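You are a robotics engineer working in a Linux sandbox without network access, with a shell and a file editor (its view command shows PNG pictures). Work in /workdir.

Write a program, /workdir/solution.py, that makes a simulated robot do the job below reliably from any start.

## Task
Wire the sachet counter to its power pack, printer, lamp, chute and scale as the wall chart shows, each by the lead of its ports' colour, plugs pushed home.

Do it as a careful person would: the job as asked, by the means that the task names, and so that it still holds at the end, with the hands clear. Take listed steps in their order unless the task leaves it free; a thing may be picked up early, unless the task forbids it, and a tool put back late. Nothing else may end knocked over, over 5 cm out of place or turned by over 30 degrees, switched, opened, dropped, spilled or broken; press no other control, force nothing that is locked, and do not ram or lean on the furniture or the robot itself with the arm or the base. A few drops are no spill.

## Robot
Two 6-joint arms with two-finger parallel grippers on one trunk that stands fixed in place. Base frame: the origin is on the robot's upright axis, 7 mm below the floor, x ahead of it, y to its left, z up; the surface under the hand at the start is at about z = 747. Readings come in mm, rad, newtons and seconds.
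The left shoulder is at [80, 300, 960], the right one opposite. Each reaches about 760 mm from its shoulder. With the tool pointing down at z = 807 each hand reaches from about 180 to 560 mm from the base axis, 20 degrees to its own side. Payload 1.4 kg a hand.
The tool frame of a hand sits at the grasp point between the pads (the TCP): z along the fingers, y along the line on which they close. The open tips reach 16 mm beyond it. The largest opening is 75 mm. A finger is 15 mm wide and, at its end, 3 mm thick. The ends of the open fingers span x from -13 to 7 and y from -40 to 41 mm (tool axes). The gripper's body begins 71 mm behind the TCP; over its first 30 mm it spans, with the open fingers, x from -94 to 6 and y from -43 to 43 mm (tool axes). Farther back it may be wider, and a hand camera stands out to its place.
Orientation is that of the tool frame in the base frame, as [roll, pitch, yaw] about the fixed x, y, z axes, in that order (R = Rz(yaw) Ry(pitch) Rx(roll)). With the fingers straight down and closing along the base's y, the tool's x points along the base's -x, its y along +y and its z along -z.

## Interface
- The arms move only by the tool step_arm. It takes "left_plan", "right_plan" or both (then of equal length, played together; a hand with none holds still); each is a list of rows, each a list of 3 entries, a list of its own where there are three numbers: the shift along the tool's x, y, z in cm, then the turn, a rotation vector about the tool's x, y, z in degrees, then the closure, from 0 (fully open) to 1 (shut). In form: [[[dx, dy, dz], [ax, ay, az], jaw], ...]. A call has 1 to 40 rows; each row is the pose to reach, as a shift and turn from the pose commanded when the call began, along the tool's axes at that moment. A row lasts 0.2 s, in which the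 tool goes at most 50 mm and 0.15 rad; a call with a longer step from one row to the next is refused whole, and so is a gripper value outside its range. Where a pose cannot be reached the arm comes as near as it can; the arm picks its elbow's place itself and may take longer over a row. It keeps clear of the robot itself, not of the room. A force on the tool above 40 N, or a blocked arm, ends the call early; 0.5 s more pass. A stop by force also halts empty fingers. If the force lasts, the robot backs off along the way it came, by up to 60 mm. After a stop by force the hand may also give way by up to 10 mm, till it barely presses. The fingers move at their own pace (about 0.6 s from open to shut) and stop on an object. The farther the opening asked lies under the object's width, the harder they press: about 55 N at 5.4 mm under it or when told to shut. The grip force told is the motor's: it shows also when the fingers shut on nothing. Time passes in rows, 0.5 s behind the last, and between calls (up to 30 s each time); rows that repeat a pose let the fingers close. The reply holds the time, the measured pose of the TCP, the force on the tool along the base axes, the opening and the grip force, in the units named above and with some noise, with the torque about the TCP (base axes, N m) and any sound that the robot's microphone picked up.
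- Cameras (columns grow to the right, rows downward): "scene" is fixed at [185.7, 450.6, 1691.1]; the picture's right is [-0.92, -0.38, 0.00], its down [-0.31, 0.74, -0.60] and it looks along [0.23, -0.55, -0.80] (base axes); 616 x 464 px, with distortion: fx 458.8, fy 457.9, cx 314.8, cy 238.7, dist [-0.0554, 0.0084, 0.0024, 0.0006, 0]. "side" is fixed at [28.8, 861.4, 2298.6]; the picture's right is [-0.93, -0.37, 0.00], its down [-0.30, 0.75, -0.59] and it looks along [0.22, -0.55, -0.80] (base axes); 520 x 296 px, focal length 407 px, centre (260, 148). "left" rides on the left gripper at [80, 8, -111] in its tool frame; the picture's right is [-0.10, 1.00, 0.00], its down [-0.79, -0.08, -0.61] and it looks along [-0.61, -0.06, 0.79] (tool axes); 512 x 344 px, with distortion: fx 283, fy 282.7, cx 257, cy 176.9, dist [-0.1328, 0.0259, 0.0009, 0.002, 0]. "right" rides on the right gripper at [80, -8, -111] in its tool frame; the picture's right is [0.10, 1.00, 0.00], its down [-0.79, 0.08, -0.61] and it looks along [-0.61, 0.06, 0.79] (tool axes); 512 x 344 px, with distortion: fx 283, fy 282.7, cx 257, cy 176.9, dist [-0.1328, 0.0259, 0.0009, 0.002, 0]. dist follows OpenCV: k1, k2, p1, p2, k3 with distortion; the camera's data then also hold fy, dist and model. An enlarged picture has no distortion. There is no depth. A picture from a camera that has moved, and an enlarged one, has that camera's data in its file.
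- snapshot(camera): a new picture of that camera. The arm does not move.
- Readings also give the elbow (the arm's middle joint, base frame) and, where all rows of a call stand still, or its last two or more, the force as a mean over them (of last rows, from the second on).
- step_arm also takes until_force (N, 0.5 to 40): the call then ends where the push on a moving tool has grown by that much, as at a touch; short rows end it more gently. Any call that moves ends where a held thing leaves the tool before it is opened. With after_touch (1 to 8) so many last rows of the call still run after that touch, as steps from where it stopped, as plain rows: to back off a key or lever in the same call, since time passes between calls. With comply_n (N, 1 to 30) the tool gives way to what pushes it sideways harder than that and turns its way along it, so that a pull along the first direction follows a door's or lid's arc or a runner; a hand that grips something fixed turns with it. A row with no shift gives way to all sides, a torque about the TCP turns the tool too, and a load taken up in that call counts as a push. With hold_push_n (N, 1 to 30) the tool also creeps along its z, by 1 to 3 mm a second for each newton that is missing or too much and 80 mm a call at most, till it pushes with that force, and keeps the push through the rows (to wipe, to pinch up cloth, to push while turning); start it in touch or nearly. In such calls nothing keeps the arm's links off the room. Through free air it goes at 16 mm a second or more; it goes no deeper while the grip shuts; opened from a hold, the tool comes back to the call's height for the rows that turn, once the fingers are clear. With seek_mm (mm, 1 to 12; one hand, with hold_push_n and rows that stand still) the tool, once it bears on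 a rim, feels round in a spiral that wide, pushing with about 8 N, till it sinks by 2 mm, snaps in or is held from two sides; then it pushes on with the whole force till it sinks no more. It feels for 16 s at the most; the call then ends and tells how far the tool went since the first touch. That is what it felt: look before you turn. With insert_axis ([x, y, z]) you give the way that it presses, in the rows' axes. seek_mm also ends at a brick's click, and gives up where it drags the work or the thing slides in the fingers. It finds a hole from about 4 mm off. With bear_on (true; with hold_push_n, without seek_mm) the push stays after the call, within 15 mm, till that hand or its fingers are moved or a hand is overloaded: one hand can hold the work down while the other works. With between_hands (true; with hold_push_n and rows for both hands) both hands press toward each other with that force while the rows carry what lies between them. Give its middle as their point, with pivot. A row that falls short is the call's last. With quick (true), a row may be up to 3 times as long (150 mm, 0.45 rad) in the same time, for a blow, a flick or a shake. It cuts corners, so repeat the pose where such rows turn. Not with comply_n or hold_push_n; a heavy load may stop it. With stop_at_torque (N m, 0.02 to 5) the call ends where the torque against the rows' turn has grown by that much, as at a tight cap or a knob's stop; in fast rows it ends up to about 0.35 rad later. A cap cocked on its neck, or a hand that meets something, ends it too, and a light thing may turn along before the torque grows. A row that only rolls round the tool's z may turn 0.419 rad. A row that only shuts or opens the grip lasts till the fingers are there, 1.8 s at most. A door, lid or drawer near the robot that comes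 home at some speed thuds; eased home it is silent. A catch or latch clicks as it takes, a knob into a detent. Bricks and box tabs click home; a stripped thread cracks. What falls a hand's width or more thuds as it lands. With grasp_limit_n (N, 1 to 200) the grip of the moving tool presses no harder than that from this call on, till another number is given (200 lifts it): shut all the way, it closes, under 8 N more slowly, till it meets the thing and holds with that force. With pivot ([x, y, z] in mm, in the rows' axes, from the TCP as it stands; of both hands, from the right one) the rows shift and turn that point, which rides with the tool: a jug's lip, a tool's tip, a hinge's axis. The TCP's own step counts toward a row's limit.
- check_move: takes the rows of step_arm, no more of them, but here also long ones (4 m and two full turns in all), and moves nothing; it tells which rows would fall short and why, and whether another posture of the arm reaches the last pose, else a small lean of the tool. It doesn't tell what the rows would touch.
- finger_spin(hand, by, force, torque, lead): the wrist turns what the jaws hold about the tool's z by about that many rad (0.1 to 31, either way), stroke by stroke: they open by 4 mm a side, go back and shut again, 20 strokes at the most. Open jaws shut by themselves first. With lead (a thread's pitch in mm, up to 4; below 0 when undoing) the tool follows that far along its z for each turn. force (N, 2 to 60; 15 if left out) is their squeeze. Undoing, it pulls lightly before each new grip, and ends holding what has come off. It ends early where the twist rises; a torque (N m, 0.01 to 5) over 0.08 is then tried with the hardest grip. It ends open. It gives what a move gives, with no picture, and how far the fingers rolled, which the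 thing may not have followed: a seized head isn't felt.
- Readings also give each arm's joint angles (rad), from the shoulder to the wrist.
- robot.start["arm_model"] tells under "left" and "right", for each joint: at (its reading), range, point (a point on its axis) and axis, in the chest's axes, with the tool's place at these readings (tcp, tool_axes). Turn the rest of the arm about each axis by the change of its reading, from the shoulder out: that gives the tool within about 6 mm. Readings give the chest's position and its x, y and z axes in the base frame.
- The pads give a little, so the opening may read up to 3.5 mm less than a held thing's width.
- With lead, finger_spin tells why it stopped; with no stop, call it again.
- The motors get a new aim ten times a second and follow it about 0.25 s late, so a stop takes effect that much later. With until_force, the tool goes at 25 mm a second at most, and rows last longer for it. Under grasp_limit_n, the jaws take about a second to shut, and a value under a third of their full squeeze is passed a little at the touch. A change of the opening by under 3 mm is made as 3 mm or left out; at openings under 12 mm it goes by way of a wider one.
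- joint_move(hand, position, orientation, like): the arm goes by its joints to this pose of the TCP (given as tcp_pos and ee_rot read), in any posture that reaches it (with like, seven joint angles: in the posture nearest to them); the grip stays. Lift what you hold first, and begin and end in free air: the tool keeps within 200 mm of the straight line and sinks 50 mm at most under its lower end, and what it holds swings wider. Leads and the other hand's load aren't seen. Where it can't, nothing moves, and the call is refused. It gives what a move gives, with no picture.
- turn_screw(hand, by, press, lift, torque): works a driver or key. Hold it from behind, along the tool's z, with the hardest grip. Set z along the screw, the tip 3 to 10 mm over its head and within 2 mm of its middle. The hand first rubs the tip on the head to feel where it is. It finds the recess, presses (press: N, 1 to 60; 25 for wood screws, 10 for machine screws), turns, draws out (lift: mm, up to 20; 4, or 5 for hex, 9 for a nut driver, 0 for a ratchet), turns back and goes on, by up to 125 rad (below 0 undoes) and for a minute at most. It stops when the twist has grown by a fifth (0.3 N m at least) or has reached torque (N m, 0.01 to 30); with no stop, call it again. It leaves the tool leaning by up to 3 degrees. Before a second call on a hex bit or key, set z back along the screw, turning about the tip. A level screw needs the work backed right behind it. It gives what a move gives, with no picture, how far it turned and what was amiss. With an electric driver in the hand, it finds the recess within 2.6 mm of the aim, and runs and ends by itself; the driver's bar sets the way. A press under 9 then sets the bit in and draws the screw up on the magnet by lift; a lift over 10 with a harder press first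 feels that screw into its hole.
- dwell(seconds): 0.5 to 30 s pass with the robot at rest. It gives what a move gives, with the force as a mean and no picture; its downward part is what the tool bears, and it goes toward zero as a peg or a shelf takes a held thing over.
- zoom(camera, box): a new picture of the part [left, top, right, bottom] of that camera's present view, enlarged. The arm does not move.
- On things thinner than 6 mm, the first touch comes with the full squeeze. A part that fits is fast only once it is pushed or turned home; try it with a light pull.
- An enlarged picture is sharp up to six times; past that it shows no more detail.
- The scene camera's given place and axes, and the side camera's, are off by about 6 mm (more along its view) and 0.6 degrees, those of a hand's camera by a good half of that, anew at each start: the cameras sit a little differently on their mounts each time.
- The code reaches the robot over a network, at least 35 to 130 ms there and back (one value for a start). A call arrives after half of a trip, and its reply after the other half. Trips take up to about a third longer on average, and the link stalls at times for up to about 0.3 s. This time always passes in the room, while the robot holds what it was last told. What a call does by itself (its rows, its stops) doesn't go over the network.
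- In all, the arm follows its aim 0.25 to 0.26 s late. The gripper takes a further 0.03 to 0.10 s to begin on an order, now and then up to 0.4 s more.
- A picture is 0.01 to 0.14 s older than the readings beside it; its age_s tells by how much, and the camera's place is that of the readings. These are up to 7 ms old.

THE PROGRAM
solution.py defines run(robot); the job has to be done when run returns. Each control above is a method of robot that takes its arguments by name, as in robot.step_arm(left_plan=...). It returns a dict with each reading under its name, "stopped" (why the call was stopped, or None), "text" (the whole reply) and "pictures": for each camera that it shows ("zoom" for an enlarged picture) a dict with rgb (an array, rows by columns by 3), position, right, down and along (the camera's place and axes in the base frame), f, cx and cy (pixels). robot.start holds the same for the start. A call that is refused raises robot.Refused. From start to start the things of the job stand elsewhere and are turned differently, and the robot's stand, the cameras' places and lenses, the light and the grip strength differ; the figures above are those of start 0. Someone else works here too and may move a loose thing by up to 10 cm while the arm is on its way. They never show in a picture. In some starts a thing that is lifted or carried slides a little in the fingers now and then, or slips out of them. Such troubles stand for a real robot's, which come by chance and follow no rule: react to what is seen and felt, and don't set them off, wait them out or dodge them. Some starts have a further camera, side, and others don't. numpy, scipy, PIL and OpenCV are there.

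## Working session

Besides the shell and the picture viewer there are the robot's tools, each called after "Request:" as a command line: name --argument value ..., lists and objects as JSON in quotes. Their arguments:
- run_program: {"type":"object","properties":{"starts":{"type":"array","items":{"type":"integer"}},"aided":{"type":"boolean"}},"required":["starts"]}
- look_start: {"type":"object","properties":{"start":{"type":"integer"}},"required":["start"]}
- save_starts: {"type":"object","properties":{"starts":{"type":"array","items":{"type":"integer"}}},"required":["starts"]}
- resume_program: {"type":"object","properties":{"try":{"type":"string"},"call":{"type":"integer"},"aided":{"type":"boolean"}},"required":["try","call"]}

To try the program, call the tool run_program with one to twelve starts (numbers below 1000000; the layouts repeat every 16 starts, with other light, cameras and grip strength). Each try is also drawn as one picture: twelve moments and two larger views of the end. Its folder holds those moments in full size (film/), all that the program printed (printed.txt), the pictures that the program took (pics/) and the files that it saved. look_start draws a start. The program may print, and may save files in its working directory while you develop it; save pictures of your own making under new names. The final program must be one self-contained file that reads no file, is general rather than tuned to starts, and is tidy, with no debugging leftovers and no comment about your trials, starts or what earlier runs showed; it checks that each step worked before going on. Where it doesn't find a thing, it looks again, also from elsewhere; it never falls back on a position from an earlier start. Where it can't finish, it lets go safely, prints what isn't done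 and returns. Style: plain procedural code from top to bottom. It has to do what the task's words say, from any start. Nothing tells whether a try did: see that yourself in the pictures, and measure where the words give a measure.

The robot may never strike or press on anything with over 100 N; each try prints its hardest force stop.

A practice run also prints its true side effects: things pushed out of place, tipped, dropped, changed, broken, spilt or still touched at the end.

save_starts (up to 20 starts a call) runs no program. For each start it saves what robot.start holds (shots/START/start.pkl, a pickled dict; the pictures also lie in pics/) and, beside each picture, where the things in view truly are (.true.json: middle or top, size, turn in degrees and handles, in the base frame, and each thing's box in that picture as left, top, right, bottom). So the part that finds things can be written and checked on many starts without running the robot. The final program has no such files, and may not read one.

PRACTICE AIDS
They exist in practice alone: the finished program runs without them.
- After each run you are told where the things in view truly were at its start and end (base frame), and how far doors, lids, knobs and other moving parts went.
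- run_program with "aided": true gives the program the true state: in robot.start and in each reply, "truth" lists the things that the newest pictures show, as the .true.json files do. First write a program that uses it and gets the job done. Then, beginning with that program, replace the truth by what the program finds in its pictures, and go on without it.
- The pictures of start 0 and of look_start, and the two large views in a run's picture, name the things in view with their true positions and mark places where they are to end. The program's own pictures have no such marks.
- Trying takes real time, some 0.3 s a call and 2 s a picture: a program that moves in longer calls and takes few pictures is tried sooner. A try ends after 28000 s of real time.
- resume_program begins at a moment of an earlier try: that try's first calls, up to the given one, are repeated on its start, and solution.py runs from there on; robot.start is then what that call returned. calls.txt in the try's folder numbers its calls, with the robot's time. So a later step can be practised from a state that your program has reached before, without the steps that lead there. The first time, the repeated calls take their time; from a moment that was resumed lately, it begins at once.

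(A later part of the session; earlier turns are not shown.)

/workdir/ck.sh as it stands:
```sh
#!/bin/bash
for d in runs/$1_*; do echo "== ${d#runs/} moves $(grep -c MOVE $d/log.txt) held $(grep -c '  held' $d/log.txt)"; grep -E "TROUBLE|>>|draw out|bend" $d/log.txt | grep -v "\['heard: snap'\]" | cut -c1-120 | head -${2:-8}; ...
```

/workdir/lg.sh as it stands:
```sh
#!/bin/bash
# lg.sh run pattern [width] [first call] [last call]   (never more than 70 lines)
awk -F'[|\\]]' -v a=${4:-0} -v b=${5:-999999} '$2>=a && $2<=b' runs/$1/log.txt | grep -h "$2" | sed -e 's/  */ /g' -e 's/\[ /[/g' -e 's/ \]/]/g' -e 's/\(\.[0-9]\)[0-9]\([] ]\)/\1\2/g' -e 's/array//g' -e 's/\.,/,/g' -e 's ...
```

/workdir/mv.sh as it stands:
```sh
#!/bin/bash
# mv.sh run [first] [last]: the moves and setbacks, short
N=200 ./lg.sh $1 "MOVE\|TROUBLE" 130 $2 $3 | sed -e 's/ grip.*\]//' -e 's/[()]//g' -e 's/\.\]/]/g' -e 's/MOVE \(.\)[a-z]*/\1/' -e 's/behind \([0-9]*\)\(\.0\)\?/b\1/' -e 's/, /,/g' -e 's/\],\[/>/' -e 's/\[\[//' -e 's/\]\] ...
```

Request:
run_program --starts '[6000,6001,6002,6003,6004,6005,6006,6010,6011,6012,6014,6015]'

```text
start 6000: the program ran to its end; ended at 1605 s after 1379 calls; force stops 0; side effects: none; picture: runs/066_start6000/film.png
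truly, at the start (base frame, mm): black lead middle [291.0, 24.0, 750.0]; black plug middle [366.0, 216.0, 753.0], turned -2.0 degrees; black plug middle [212.0, -173.0, 753.0], turned 161.0 degrees; white lead middle [375.0, 27.0, 749.0]; white plug middle [389.0, 238.0, 753.0], turned 11.0 degrees; white plug middle [320.0, -181.0, 753.0], turned 169.0 degrees; yellow lead middle [230.0, -98.0, 750.0]; yellow plug middle [181.0, -308.0, 753.0], turned 180.0 degrees; red lead middle [397.0, -138.0, 749.0]; red plug middle [445.0, 74.0, 753.0], turned -13.0 degrees; red plug middle [375.0, -354.0, 753.0], turned -180.0 degrees; blue lead middle [286.0, -120.0, 749.0]; blue plug middle [343.0, 85.0, 753.0], turned -8.0 degrees; blue plug middle [281.0, -327.0, 753.0], turned -162.0 degrees; large check weight middle [531.0, 323.0, 779.0], turned -12.0 degrees; large check weight middle [541.0, 376.0, 779.0], turned -12.0 degrees
truly, at the end (base frame, mm): black lead middle [393.0, 179.0, 765.0]; black plug middle [504.0, 238.0, 787.0], turned -101.0 degrees; black plug middle [464.0, 45.0, 787.0], turned -102.0 degrees; white lead middle [394.0, 42.0, 769.0]; white plug middle [482.0, 137.0, 787.0], turned -100.0 degrees; white plug middle [453.0, -4.0, 786.0], turned -102.0 degrees; yellow lead middle [323.0, -111.0, 766.0]; yellow plug middle [446.0, -54.0, 787.0], turned -102.0 degrees; yellow plug middle [412.0, -221.0, 787.0], turned -102.0 degrees; red lead middle [312.0, -191.0, 765.0]; red plug middle [436.0, -103.0, 787.0], turned -102.0 degrees; red plug middle [394.0, -306.0, 787.0], turned -102.0 degrees; blue lead middle [308.0, -267.0, 765.0]; blue plug middle [425.0, -152.0, 787.0], turned -101.0 degrees; blue plug middle [370.0, -421.0, 787.0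], turned -102.0 degrees; large check weight middle [531.0, 323.0, 779.0], turned -12.0 degrees
home 10 plugged 10 setbacks 3

start 6001: the program ran to its end; ended at 843 s after 717 calls; force stops 0; side effects: none; picture: runs/066_start6001/film.png
truly, at the start (base frame, mm): black lead middle [346.0, -53.0, 735.0]; black plug middle [353.0, 159.0, 738.0], turned -21.0 degrees; black plug middle [335.0, -267.0, 738.0], turned 167.0 degrees; white lead middle [366.0, -12.0, 737.0]; white plug middle [447.0, 159.0, 738.0], turned -53.0 degrees; white plug middle [399.0, -209.0, 738.0], turned -175.0 degrees; yellow lead middle [226.0, -67.0, 731.0]; yellow plug middle [265.0, 119.0, 738.0], turned -61.0 degrees; yellow plug middle [311.0, -257.0, 738.0], turned -143.0 degrees; red lead middle [455.0, -9.0, 736.0]; red plug middle [497.0, 183.0, 738.0], turned -39.0 degrees; red plug middle [525.0, -208.0, 738.0], turned -155.0 degrees; blue lead middle [490.0, -92.0, 735.0]; blue plug middle [508.0, 125.0, 738.0], turned -5.0 degrees; blue plug middle [472.0, -308.0, 738.0], turned 175.0 degrees; large check weight middle [502.0, 449.0, 764.0], turned 4.0 degrees
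truly, at the end (base frame, mm): black lead middle [405.0, 196.0, 754.0]; black plug middle [503.0, 306.0, 772.0], turned -85.0 degrees; black plug middle [517.0, 109.0, 773.0], turned -86.0 degrees; white lead middle [407.0, 119.0, 750.0]; white plug middle [510.0, 204.0, 772.0], turned -87.0 degrees; white plug middle [520.0, 59.0, 772.0], turned -86.0 degrees; yellow lead middle [423.0, -93.0, 752.0]; yellow plug middle [527.0, 9.0, 772.0], turned -86.0 degrees; yellow plug middle [539.0, -160.0, 772.0], turned -86.0 degrees; red lead middle [433.0, -152.0, 755.0]; red plug middle [530.0, -40.0, 772.0], turned 94.0 degrees; red plug middle [545.0, -247.0, 772.0], turned 94.0 degrees; blue lead middle [452.0, -232.0, 750.0]; blue plug middle [533.0, -90.0, 772.0], turned -86.0 degrees; blue plug middle [553.0, -365.0, 772.0], turned -86.0 degrees; large check weight middle [506.0, 395.0, 764.0], turned 4.0 degrees
home 10 plugged 10 setbacks 0

start 6002: the program ran to its end; ended at 2317 s after 1900 calls; force stops 1, the hardest at 40 N; side effects: none; picture: runs/066_start6002/film.png
truly, at the start (base frame, mm): black lead middle [414.0, 50.0, 742.0]; black plug middle [360.0, 251.0, 746.0], turned 32.0 degrees; black plug middle [403.0, -163.0, 746.0], turned 171.0 degrees; white lead middle [454.0, -104.0, 742.0]; white plug middle [450.0, 110.0, 746.0], turned -4.0 degrees; white plug middle [468.0, -317.0, 746.0], turned 178.0 degrees; yellow lead middle [198.0, -87.0, 742.0]; yellow plug middle [252.0, 112.0, 746.0], turned -27.0 degrees; yellow plug middle [266.0, -274.0, 746.0], turned -144.0 degrees; red lead middle [468.0, -16.0, 744.0]; red plug middle [483.0, 201.0, 746.0], turned -1.0 degrees; red plug middle [426.0, -229.0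, 746.0], turned 162.0 degrees; blue lead middle [358.0, -74.0, 742.0]; blue plug middle [402.0, 131.0, 746.0], turned -6.0 degrees; blue plug middle [397.0, -270.0, 746.0], turned -147.0 degrees; large check weight middle [490.0, 376.0, 771.0], turned -1.0 degrees
truly, at the end (base frame, mm): black lead middle [374.0, 188.0, 757.0]; black plug middle [479.0, 288.0, 779.0], turned -91.0 degrees; black plug middle [475.0, 90.0, 780.0], turned -91.0 degrees; white lead middle [437.0, 173.0, 796.0]; white plug middle [474.0, 41.0, 779.0], turned -95.0 degrees; white plug middle [477.0, 185.0, 780.0], turned 89.0 degrees; yellow lead middle [311.0, -4.0, 748.0]; yellow plug middle [475.0, -10.0, 779.0], turned -92.0 degrees; yellow plug middle [338.0, 1.0, 747.0], turned -51.0 degrees; red lead middle [370.0, -162.0, 758.0]; red plug middle [475.0, -60.0, 779.0], turned -91.0 degrees; red plug middle [470.0, -267.0, 779.0], turned -91.0 degrees; blue lead middle [379.0, -245.0, 763.0]; blue plug middle [473.0, -110.0, 780.0], turned -91.0 degrees; blue plug middle [467.0, -385.0, 779.0], turned -92.0 degrees; large check weight middle [490.0, 376.0, 771.0], turned -1.0 degrees
home 9 plugged 9 setbacks 8

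start 6003: the program ran to its end; ended at 1045 s after 864 calls; force stops 0; side effects: none; picture: runs/066_start6003/film.png
truly, at the start (base frame, mm): black lead middle [333.0, 90.0, 744.0]; black plug middle [360.0, 302.0, 746.0], turned -11.0 degrees; black plug middle [370.0, -116.0, 746.0], turned -155.0 degrees; white lead middle [404.0, -65.0, 742.0]; white plug middle [380.0, 145.0, 746.0], turned 21.0 degrees; white plug middle [372.0, -276.0, 746.0], turned 169.0 degrees; yellow lead middle [260.0, -65.0, 742.0]; yellow plug middle [211.0, 146.0, 746.0], turned 10.0 degrees; yellow plug middle [276.0, -278.0, 746.0], turned 171.0 degrees; red lead middle [433.0, 51.0, 742.0]; red plug middle [424.0, 264.0, 746.0], turned -9.0 degrees; red plug middle [472.0, -161.0, 746.0], turned -173.0 degrees; blue lead middle [313.0, -58.0, 742.0]; blue plug middle [299.0, 156.0, 746.0], turned 18.0 degrees; blue plug middle [301.0, -274.0, 746.0], turned 179.0 degrees; large check weight middle [460.0, 400.0, 771.0], turned 2.0 degrees
truly, at the end (base frame, mm): black lead middle [356.0, 200.0, 758.0]; black plug middle [454.0, 312.0, 779.0], turned -87.0 degrees; black plug middle [463.0, 114.0, 779.0], turned -88.0 degrees; white lead middle [356.0, 157.0, 759.0]; white plug middle [459.0, 209.0, 779.0], turned -88.0 degrees; white plug middle [465.0, 65.0, 779.0], turned -88.0 degrees; yellow lead middle [363.0, -71.0, 759.0]; yellow plug middle [469.0, 15.0, 779.0], turned -88.0 degrees; yellow plug middle [477.0, -156.0, 780.0], turned -87.0 degrees; red lead middle [371.0, -140.0, 758.0]; red plug middle [471.0, -35.0, 779.0], turned -87.0 degrees; red plug middle [480.0, -242.0, 779.0], turned -88.0 degrees; blue lead middle [386.0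, -227.0, 762.0]; blue plug middle [473.0, -86.0, 779.0], turned -87.0 degrees; blue plug middle [485.0, -360.0, 779.0], turned -88.0 degrees; large check weight middle [460.0, 400.0, 771.0], turned 2.0 degrees
home 10 plugged 10 setbacks 0

start 6004: the program ran to its end; ended at 1502 s after 1238 calls; force stops 0; side effects: none; picture: runs/066_start6004/film.png
truly, at the start (base frame, mm): black lead middle [275.0, 197.0, 739.0]; black plug middle [337.0, 383.0, 743.0], turned -54.0 degrees; black plug middle [296.0, -15.0, 743.0], turned -174.0 degrees; white lead middle [426.0, 105.0, 742.0]; white plug middle [369.0, 289.0, 743.0], turned 48.0 degrees; white plug middle [413.0, -107.0, 743.0], turned -180.0 degrees; yellow lead middle [196.0, -22.0, 738.0]; yellow plug middle [250.0, 186.0, 743.0], turned -8.0 degrees; yellow plug middle [221.0, -216.0, 743.0], turned -129.0 degrees; red lead middle [438.0, 47.0, 740.0]; red plug middle [462.0, 262.0, 743.0], turned -13.0 degrees; red plug middle [455.0, -169.0, 743.0], turned -168.0 degrees; blue lead middle [447.0, 134.0, 739.0]; blue plug middle [405.0, 347.0, 743.0], turned 13.0 degrees; blue plug middle [462.0, -81.0, 743.0], turned 174.0 degrees; large check weight middle [460.0, 463.0, 769.0], turned 3.0 degrees
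truly, at the end (base frame, mm): black lead middle [358.0, 267.0, 757.0]; black plug middle [456.0, 375.0, 776.0], turned -86.0 degrees; black plug middle [468.0, 177.0, 776.0], turned -86.0 degrees; white lead middle [356.0, 192.0, 755.0]; white plug middle [462.0, 272.0, 776.0], turned -87.0 degrees; white plug middle [471.0, 128.0, 776.0], turned -87.0 degrees; yellow lead middle [371.0, -10.0, 756.0]; yellow plug middle [476.0, 78.0, 777.0], turned -87.0 degrees; yellow plug middle [487.0, -92.0, 777.0], turned -86.0 degrees; red lead middle [384.0, -95.0, 754.0]; red plug middle [479.0, 28.0, 777.0], turned -87.0 degrees; red plug middle [492.0, -179.0, 777.0], turned -86.0 degrees; blue lead middle [397.0, -165.0, 759.0]; blue plug middle [482.0, -23.0, 777.0], turned -86.0 degrees; blue plug middle [498.0, -297.0, 777.0], turned -88.0 degrees; large check weight middle [460.0, 463.0, 769.0], turned 3.0 degrees
home 10 plugged 10 setbacks 1

start 6005: the program ran to its end; ended at 1032 s after 891 calls; force stops 0; side effects: none; picture: runs/066_start6005/film.png
truly, at the start (base frame, mm): black lead middle [270.0, 15.0, 746.0]; black plug middle [326.0, 224.0, 748.0], turned -14.0 degrees; white lead middle [397.0, -49.0, 744.0]; white plug middle [421.0, 165.0, 748.0], turned -7.0 degrees; white plug middle [372.0, -263.0, 748.0], turned 173.0 degrees; yellow lead middle [268.0, -96.0, 745.0]; yellow plug middle [279.0, 121.0, 748.0], turned -3.0 degrees; red lead middle [412.0, 37.0, 747.0]; red plug middle [504.0, 226.0, 748.0], turned -28.0 degrees; red plug middle [435.0, -155.0, 749.0], turned -141.0 degrees; blue lead middle [374.0, -92.0, 745.0]; blue plug middle [369.0, 118.0, 748.0], turned 29.0 degrees; large check weight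 middle [528.0, 357.0, 774.0], turned -6.0 degrees; large check weight middle [533.0, 411.0, 774.0], turned -6.0 degrees; small check weight middle [538.0, 465.0, 765.0], turned -6.0 degrees; small check weight middle [543.0, 518.0, 765.0], turned -6.0 degrees
truly, at the end (base frame, mm): black lead middle [396.0, 183.0, 764.0]; black plug middle [510.0, 271.0, 782.0], turned -96.0 degrees; black plug middle [490.0, 74.0, 783.0], turned -98.0 degrees; white lead middle [384.0, 113.0, 760.0]; white plug middle [499.0, 168.0, 782.0], turned -97.0 degrees; white plug middle [485.0, 24.0, 782.0], turned -96.0 degrees; yellow lead middle [365.0, -98.0, 762.0]; yellow plug middle [483.0, -26.0, 782.0], turned -95.0 degrees; yellow plug middle [466.0, -195.0, 782.0], turned -96.0 degrees; red lead middle [364.0, -166.0, 760.0]; red plug middle [478.0, -76.0, 782.0], turned -96.0 degrees; red plug middle [458.0, -282.0, 782.0], turned -96.0 degrees; blue lead middle [369.0, -253.0, 764.0]; blue plug middle [473.0, -126.0, 782.0], turned -95.0 degrees; blue plug middle [446.0, -399.0, 782.0], turned -96.0 degrees; large check weight middle [528.0, 357.0, 774.0], turned -6.0 degrees
home 10 plugged 10 setbacks 0

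start 6006: the program ran to its end; ended at 1089 s after 897 calls; force stops 0; side effects: none; picture: runs/066_start6006/film.png
truly, at the start (base frame, mm): black lead middle [436.0, 150.0, 747.0]; black plug middle [407.0, 349.0, 749.0], turned -25.0 degrees; black plug middle [536.0, -37.0, 749.0], turned -146.0 degrees; white lead middle [377.0, 47.0, 748.0]; white plug middle [362.0, 240.0, 749.0], turned 6.0 degrees; white plug middle [485.0, -115.0, 749.0], turned -121.0 degrees; yellow lead middle [280.0, 48.0, 746.0]; yellow plug middle [280.0, 248.0, 749.0], turned -41.0 degrees; yellow plug middle [368.0, -147.0, 749.0], turned -145.0 degrees; red lead middle [479.0, 2.0, 746.0]; red plug middle [361.0, 181.0, 752.0], turned 44.0 degrees; red plug middle [543.0, -203.0, 749.0], turned -167.0 degrees; blue lead middle [376.0, 21.0, 745.0]; blue plug middle [333.0, 232.0, 749.0], turned 19.0 degrees; blue plug middle [411.0, -193.0, 749.0], turned -168.0 degrees; large check weight middle [438.0, 487.0, 775.0], turned 13.0 degrees
truly, at the end (base frame, mm): black lead middle [371.0, 279.0, 766.0]; black plug middle [449.0, 399.0, 783.0], turned -77.0 degrees; black plug middle [494.0, 206.0, 783.0], turned -77.0 degrees; white lead middle [382.0, 213.0, 761.0]; white plug middle [472.0, 299.0, 783.0], turned -77.0 degrees; white plug middle [506.0, 158.0, 783.0], turned -77.0 degrees; yellow lead middle [432.0, -1.0, 763.0]; yellow plug middle [520.0, 109.0, 783.0], turned -77.0 degrees; yellow plug middle [559.0, -56.0, 783.0], turned -77.0 degrees; red lead middle [459.0, -74.0, 760.0]; red plug middle [531.0, 61.0, 783.0], turned -77.0 degrees; red plug middle [579.0, -141.0, 783.0], turned -76.0 degrees; blue lead middle [484.0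, -143.0, 764.0]; blue plug middle [542.0, 12.0, 782.0], turned -77.0 degrees; blue plug middle [605.0, -255.0, 783.0], turned -78.0 degrees; large check weight middle [438.0, 487.0, 775.0], turned 13.0 degrees
home 10 plugged 10 setbacks 0

start 6010: the program ran to its end; ended at 1177 s after 964 calls; force stops 0; side effects: none; picture: runs/066_start6010/film.png
truly, at the start (base frame, mm): black lead middle [276.0, 40.0, 736.0]; black plug middle [308.0, 248.0, 737.0], turned -15.0 degrees; black plug middle [330.0, -157.0, 738.0], turned -142.0 degrees; white lead middle [460.0, 3.0, 734.0]; white plug middle [481.0, 214.0, 737.0], turned 18.0 degrees; white plug middle [459.0, -211.0, 737.0], turned -171.0 degrees; yellow lead middle [269.0, 5.0, 733.0]; yellow plug middle [268.0, 220.0, 737.0], turned -12.0 degrees; yellow plug middle [267.0, -210.0, 737.0], turned 170.0 degrees; red lead middle [440.0, 142.0, 733.0]; red plug middle [413.0, 355.0, 737.0], turned 16.0 degrees; red plug middle [408.0, -70.0, 737.0], turned 161.0 degrees; blue lead middle [358.0, -20.0, 733.0]; blue plug middle [368.0, 197.0, 737.0], turned -3.0 degrees; blue plug middle [348.0, -237.0, 737.0], turned 177.0 degrees
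truly, at the end (base frame, mm): black lead middle [401.0, 288.0, 750.0]; black plug middle [511.0, 380.0, 771.0], turned -93.0 degrees; black plug middle [500.0, 182.0, 771.0], turned -93.0 degrees; white lead middle [395.0, 199.0, 748.0]; white plug middle [505.0, 277.0, 771.0], turned -93.0 degrees; white plug middle [497.0, 132.0, 771.0], turned -93.0 degrees; yellow lead middle [383.0, 6.0, 750.0]; yellow plug middle [497.0, 82.0, 771.0], turned -93.0 degrees; yellow plug middle [488.0, -87.0, 771.0], turned -93.0 degrees; red lead middle [387.0, -84.0, 753.0]; red plug middle [494.0, 32.0, 771.0], turned 87.0 degrees; red plug middle [483.0, -174.0, 771.0], turned 87.0 degrees; blue lead middle [394.0, -148.0, 748.0]; blue plug middle [491.0, -18.0, 771.0], turned -93.0 degrees; blue plug middle [476.0, -292.0, 771.0], turned -93.0 degrees; large check weight middle [525.0, 467.0, 763.0], turned -3.0 degrees
home 10 plugged 10 setbacks 0

start 6011: the program ran to its end; ended at 1317 s after 1041 calls; force stops 0; side effects: none; picture: runs/066_start6011/film.png
truly, at the start (base frame, mm): black lead middle [384.0, 93.0, 746.0]; black plug middle [364.0, 287.0, 749.0], turned -18.0 degrees; black plug middle [351.0, -115.0, 750.0], turned 157.0 degrees; white lead middle [438.0, 28.0, 745.0]; white plug middle [438.0, 221.0, 750.0], turned -29.0 degrees; white plug middle [419.0, -183.0, 749.0], turned 162.0 degrees; yellow lead middle [281.0, -45.0, 745.0]; yellow plug middle [254.0, 169.0, 749.0], turned -11.0 degrees; red lead middle [503.0, -73.0, 745.0]; red plug middle [506.0, 145.0, 749.0], turned -1.0 degrees; red plug middle [501.0, -291.0, 749.0], turned 178.0 degrees; blue lead middle [380.0, -7.0, 746.0]; blue plug middle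 [408.0, 208.0, 750.0], turned -12.0 degrees; blue plug middle [374.0, -224.0, 749.0], turned -180.0 degrees; large check weight middle [511.0, 410.0, 775.0], turned 2.0 degrees; large check weight middle [510.0, 464.0, 775.0], turned 2.0 degrees
truly, at the end (base frame, mm): black lead middle [412.0, 206.0, 761.0]; black plug middle [505.0, 322.0, 782.0], turned -87.0 degrees; black plug middle [512.0, 124.0, 783.0], turned -88.0 degrees; white lead middle [411.0, 126.0, 761.0]; white plug middle [508.0, 219.0, 783.0], turned -89.0 degrees; white plug middle [513.0, 74.0, 783.0], turned -88.0 degrees; yellow lead middle [410.0, -66.0, 761.0]; yellow plug middle [517.0, 24.0, 783.0], turned -88.0 degrees; yellow plug middle [523.0, -146.0, 783.0], turned -88.0 degrees; red lead middle [417.0, -133.0, 760.0]; red plug middle [519.0, -26.0, 783.0], turned -88.0 degrees; red plug middle [526.0, -233.0, 783.0], turned -88.0 degrees; blue lead middle [432.0, -212.0, 765.0]; blue plug middle [520.0, -76.0, 782.0], turned -88.0 degrees; blue plug middle [529.0, -351.0, 782.0], turned -88.0 degrees; large check weight middle [511.0, 410.0, 775.0], turned 2.0 degrees
home 10 plugged 10 setbacks 1

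start 6012: the program ran to its end; ended at 1143 s after 972 calls; force stops 0; side effects: none; picture: runs/066_start6012/film.png
truly, at the start (base frame, mm): black lead middle [342.0, 70.0, 749.0]; black plug middle [375.0, 283.0, 752.0], turned -9.0 degrees; black plug middle [308.0, -143.0, 752.0], turned 171.0 degrees; white lead middle [406.0, -111.0, 748.0]; white plug middle [390.0, 103.0, 752.0], turned 8.0 degrees; white plug middle [387.0, -325.0, 752.0], turned 171.0 degrees; yellow lead middle [270.0, -100.0, 748.0]; yellow plug middle [269.0, 115.0, 752.0], turned -12.0 degrees; yellow plug middle [293.0, -314.0, 752.0], turned 178.0 degrees; red lead middle [452.0, -95.0, 748.0]; red plug middle [431.0, 116.0, 752.0], turned 27.0 degrees; red plug middle [409.0, -304.0, 752.0], turned 161.0 degrees; blue lead middle [348.0, -20.0, 750.0]; blue plug middle [306.0, 181.0, 752.0], turned 22.0 degrees; blue plug middle [347.0, -230.0, 752.0], turned 174.0 degrees; large check weight middle [461.0, 370.0, 777.0], turned 3.0 degrees
truly, at the end (base frame, mm): black lead middle [358.0, 175.0, 767.0]; black plug middle [457.0, 282.0, 785.0], turned -87.0 degrees; black plug middle [467.0, 84.0, 785.0], turned -87.0 degrees; white lead middle [355.0, 106.0, 764.0]; white plug middle [462.0, 179.0, 785.0], turned -87.0 degrees; white plug middle [469.0, 35.0, 785.0], turned -87.0 degrees; yellow lead middle [369.0, -94.0, 764.0]; yellow plug middle [474.0, -15.0, 785.0], turned -87.0 degrees; yellow plug middle [483.0, -185.0, 785.0], turned -87.0 degrees; red lead middle [379.0, -169.0, 764.0]; red plug middle [477.0, -65.0, 785.0], turned -87.0 degrees; red plug middle [487.0, -272.0, 785.0], turned -87.0 degrees; blue lead middle [398.0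, -246.0, 773.0]; blue plug middle [479.0, -115.0, 785.0], turned -87.0 degrees; blue plug middle [493.0, -390.0, 785.0], turned -88.0 degrees; large check weight middle [461.0, 370.0, 777.0], turned 3.0 degrees
home 10 plugged 10 setbacks 0

start 6014: the program ran to its end; ended at 1187 s after 1029 calls; force stops 0; side effects: none; picture: runs/066_start6014/film.png
truly, at the start (base frame, mm): black lead middle [405.0, 67.0, 749.0]; black plug middle [353.0, 261.0, 751.0], turned -23.0 degrees; black plug middle [416.0, -135.0, 751.0], turned 157.0 degrees; white lead middle [348.0, -17.0, 747.0]; white plug middle [366.0, 198.0, 751.0], turned -5.0 degrees; white plug middle [334.0, -232.0, 751.0], turned 177.0 degrees; yellow lead middle [308.0, -97.0, 747.0]; yellow plug middle [284.0, 119.0, 751.0], turned 9.0 degrees; yellow plug middle [328.0, -315.0, 751.0], turned -174.0 degrees; red lead middle [440.0, -95.0, 747.0]; red plug middle [479.0, 118.0, 751.0], turned -10.0 degrees; red plug middle [359.0, -293.0, 751.0], turned 145.0 degrees; blue lead middle [346.0, -70.0, 749.0]; blue plug middle [315.0, 129.0, 752.0], turned 29.0 degrees; blue plug middle [244.0, -235.0, 751.0], turned 117.0 degrees; large check weight middle [530.0, 343.0, 776.0], turned -9.0 degrees
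truly, at the end (base frame, mm): black lead middle [387.0, 165.0, 765.0]; black plug middle [507.0, 258.0, 784.0], turned -99.0 degrees; black plug middle [477.0, 62.0, 784.0], turned -98.0 degrees; white lead middle [372.0, 106.0, 762.0]; white plug middle [491.0, 156.0, 784.0], turned -99.0 degrees; white plug middle [469.0, 13.0, 784.0], turned -99.0 degrees; yellow lead middle [346.0, -98.0, 763.0]; yellow plug middle [463.0, -37.0, 784.0], turned -99.0 degrees; yellow plug middle [437.0, -205.0, 785.0], turned -99.0 degrees; red lead middle [337.0, -175.0, 763.0]; red plug middle [456.0, -86.0, 785.0], turned -99.0 degrees; red plug middle [424.0, -291.0, 785.0], turned -99.0 degrees; blue lead middle [335.0, -257.0, 767.0]; blue plug middle [447.0, -136.0, 785.0], turned -98.0 degrees; blue plug middle [405.0, -407.0, 784.0], turned -99.0 degrees; large check weight middle [530.0, 343.0, 776.0], turned -9.0 degrees
home 10 plugged 10 setbacks 0

start 6015: the program ran to its end; ended at 1166 s after 989 calls; force stops 0; side effects: none; picture: runs/066_start6015/film.png
truly, at the start (base frame, mm): black lead middle [319.0, 50.0, 750.0]; black plug middle [342.0, 263.0, 752.0], turned -2.0 degrees; black plug middle [328.0, -162.0, 752.0], turned -163.0 degrees; white lead middle [405.0, -115.0, 748.0]; white plug middle [366.0, 94.0, 752.0], turned 11.0 degrees; white plug middle [377.0, -320.0, 752.0], turned 157.0 degrees; yellow lead middle [246.0, -88.0, 748.0]; yellow plug middle [282.0, 119.0, 752.0], turned -28.0 degrees; yellow plug middle [303.0, -290.0, 752.0], turned -142.0 degrees; red lead middle [454.0, -89.0, 748.0]; red plug middle [430.0, 127.0, 752.0], turned 6.0 degrees; red plug middle [452.0, -305.0, 752.0], turned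 171.0 degrees; blue lead middle [325.0, -53.0, 749.0]; blue plug middle [286.0, 160.0, 754.0], turned 14.0 degrees; blue plug middle [342.0, -270.0, 752.0], turned -179.0 degrees; large check weight middle [464.0, 374.0, 777.0], turned 3.0 degrees
truly, at the end (base frame, mm): black lead middle [361.0, 182.0, 765.0]; black plug middle [459.0, 286.0, 785.0], turned -87.0 degrees; black plug middle [470.0, 88.0, 785.0], turned -87.0 degrees; white lead middle [359.0, 100.0, 764.0]; white plug middle [464.0, 183.0, 785.0], turned -87.0 degrees; white plug middle [472.0, 38.0, 785.0], turned -87.0 degrees; yellow lead middle [371.0, -99.0, 766.0]; yellow plug middle [477.0, -12.0, 786.0], turned -87.0 degrees; yellow plug middle [486.0, -182.0, 785.0], turned -87.0 degrees; red lead middle [381.0, -171.0, 763.0]; red plug middle [480.0, -62.0, 785.0], turned -87.0 degrees; red plug middle [491.0, -269.0, 785.0], turned -87.0 degrees; blue lead middle [396.0, -254.0, 769.0]; blue plug middle [482.0, -112.0, 786.0], turned -87.0 degrees; blue plug middle [496.0, -386.0, 785.0], turned -87.0 degrees; large check weight middle [464.0, 374.0, 777.0], turned 3.0 degrees
home 10 plugged 10 setbacks 0
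```

```bash
cd /workdir; ./ck.sh 066
```

```text
== 066_start6000 moves 26 held 19
[936.6|804] TROUBLE the blue plug sits askew in the fingers 
[984.9|852] TROUBLE the blue plug sits askew in the fingers 
[1195.7|1029] TROUBLE the yellow plug does not go in 
== 066_start6001 moves 12 held 10
== 066_start6002 moves 36 held 14
[943.2|764]    >> ['stopped in row 19 (right hand): the held thing left the tool; the commanded pose is now the measured
[943.2|764] TROUBLE the right arm did not get through 
[1170.7|947] TROUBLE the white lead does not lie as it seemed to 
[1422.6|1143]   bend 1 [-5.39  1.96  8.19] 17.08
[1687.2|1360]    >> ['stopped in row 5 (left hand): the force on the tool passed its limit at 40 N (the readings are fro
[1687.2|1360] TROUBLE the left arm did not get through 
[2073.6|1676] TROUBLE no lead can be taken as it lies 
[2094.6|1699] TROUBLE no lead can be taken as it lies 
== 066_start6003 moves 15 held 12
== 066_start6004 moves 24 held 15
[1147.9|952] TROUBLE no room to take the yellow lead 
== 066_start6005 moves 16 held 12
== 066_start6006 moves 16 held 12
== 066_start6010 moves 16 held 16
== 066_start6011 moves 20 held 12
[351.9|287] TROUBLE the white lead does not lie as it seemed to 
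== 066_start6012 moves 18 held 12
== 066_start6014 moves 20 held 12
== 066_start6015 moves 18 held 12
```

```bash
cd /workdir && ls && ./mv.sh 066_start6002 | tail -40
```

```text
a.txt
b.txt
bd.sh
cache
ck.sh
cordfit.pkl
ed.py
final.py
final_1.py
final_2.py
lg.sh
lib.py
lint.py
missed.pkl
mont.py
mp.py
mv.sh
off.py
pics
poses.pkl
res.sh
res2.sh
runs
sh.py
shots
sm.sh
snaps.py
solution.py
src
src_022
src_023
src_024
src_028
src_031
src_032
src_041
src_048
src_050
src_061
src_064
src_065
src_handover
src_v1
start0
t1.py
t10.py
t11.py
t12.py
t13.py
t14.py
t15.py
t16.py
t17.py
t18.py
t19.py
t2.py
t20.py
t21.py
t22.py
t23.py
t24.py
t25.py
t26.py
t3.py
t30.py
t31.py
t32.py
t33.py
t34.py
t35.py
t36.py
t4.py
t40.py
t41.py
t42.py
t43.py
t44.py
t45.py
t46.py
t47.py
t48.py
t5.py
t50.py
t51.py
t52.py
t53.py
t54.py
t55.py
t56.py
t57.py
t58.py
t59.py
t6.py
t60.py
t61.py
t62.py
t63.py
t64.py
t65.py
t66.py
t67.py
t68.py
t69.py
t7.py
t70.py
t71.py
t72.py
t73.py
t74.py
t75.py
t76.py
t77.py
t78.py
t79.py
t8.py
t80.py
t9.py
tab.py
tr.py
v
x29.py
x33.py

[100] r red 8 b0 -58,-218,-100>-130,-260,-20 99 
[135] r red 8 b0 -133,-266,-30 1 
[185] l red 3 b105 -98,-14,55>-138,-51,120 33 
[220] r red 3 b240 -163,-176,103>-152,-271,80 66 
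[258] r red 3 b120 -179,-137,84>-170,-189,60 40 
[298] r red 3 b0 -118,-68,50 1 
[362] r white 6 b210 -46,-87,94>-194,-167,100 171 
[398] l white 6 b180 -185,-139,65>-261,38,80 78 
[432] l black 5 b0 -134,260,125>-130,265,60 112 
[470] l black 5 b0 -127,271,65 2 
[525] r black 0 b60 -113,-5,-74>-100,74,-80 36 
[561] l black 0 b0 -90,11,-60 2 
[611] r blue 9 b0 -107,-272,-55>-110,-335,-40 110 
[647] r blue 9 b0 -107,-343,-40 1 
[703] r blue 4 b0 -137,-18,75>-190,-110,120 83 
[743] r blue 4 b0 -189,-101,85 25  ! right arm did not get through 
[791] r blue 4 b210 -179,-251,96>-146,-292,80 84 
[830] r blue 4 b90 -126,-173,77>-135,-188,60 87 
[867] r blue 4 b0 -100,-105,65 23 
[944] l white 6 b195 -98,-21,23>-219,165,-40 174  ! white MOVED 
[970] r white 1 b75 -103,-206,-72>-197,89,-100 229 
[1005] l white 6 b0 -207,13,-115>-210,65,-100 24 
[1041] r white 1 b180 -40,19,-73>-140,171,-60 119 
[1077] l white 1 b0 -158,-8,-95 33 
[1129] l white 6 b0 -221,64,-65>-130,65,-60 38 
[1185] l white 6 b0 -168,46,0>-210,165,-80 30 
[1224] l white 6 b0 -217,171,-75>-210,215,-100 33 
[1265] l white 6 b0 -217,223,-105>-210,115,-120 32 
[1305] l white 6 b146 -141,219,-167>-117,191,-120 67 
[1342] l white 6 b61 -227,160,-115>-200,143,-120 60  ! left arm did not get through 
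[1388] l white 6 b0 -237,100,-70>-230,165,-80 44 
[1427] l white 6 b0 -236,171,-85 48 
[1505] r yellow 2 b0 -280,123,75>-130,40,-40 119 
[1543] r yellow 2 b0 -131,42,-5 21 
[1596] r yellow 7 b0 -230,-257,-70>-210,-210,-120 38 
[1636] r yellow 7 b0 -215,-221,-75>-150,15,40 39  ! no lead can be taken as it lies 
```

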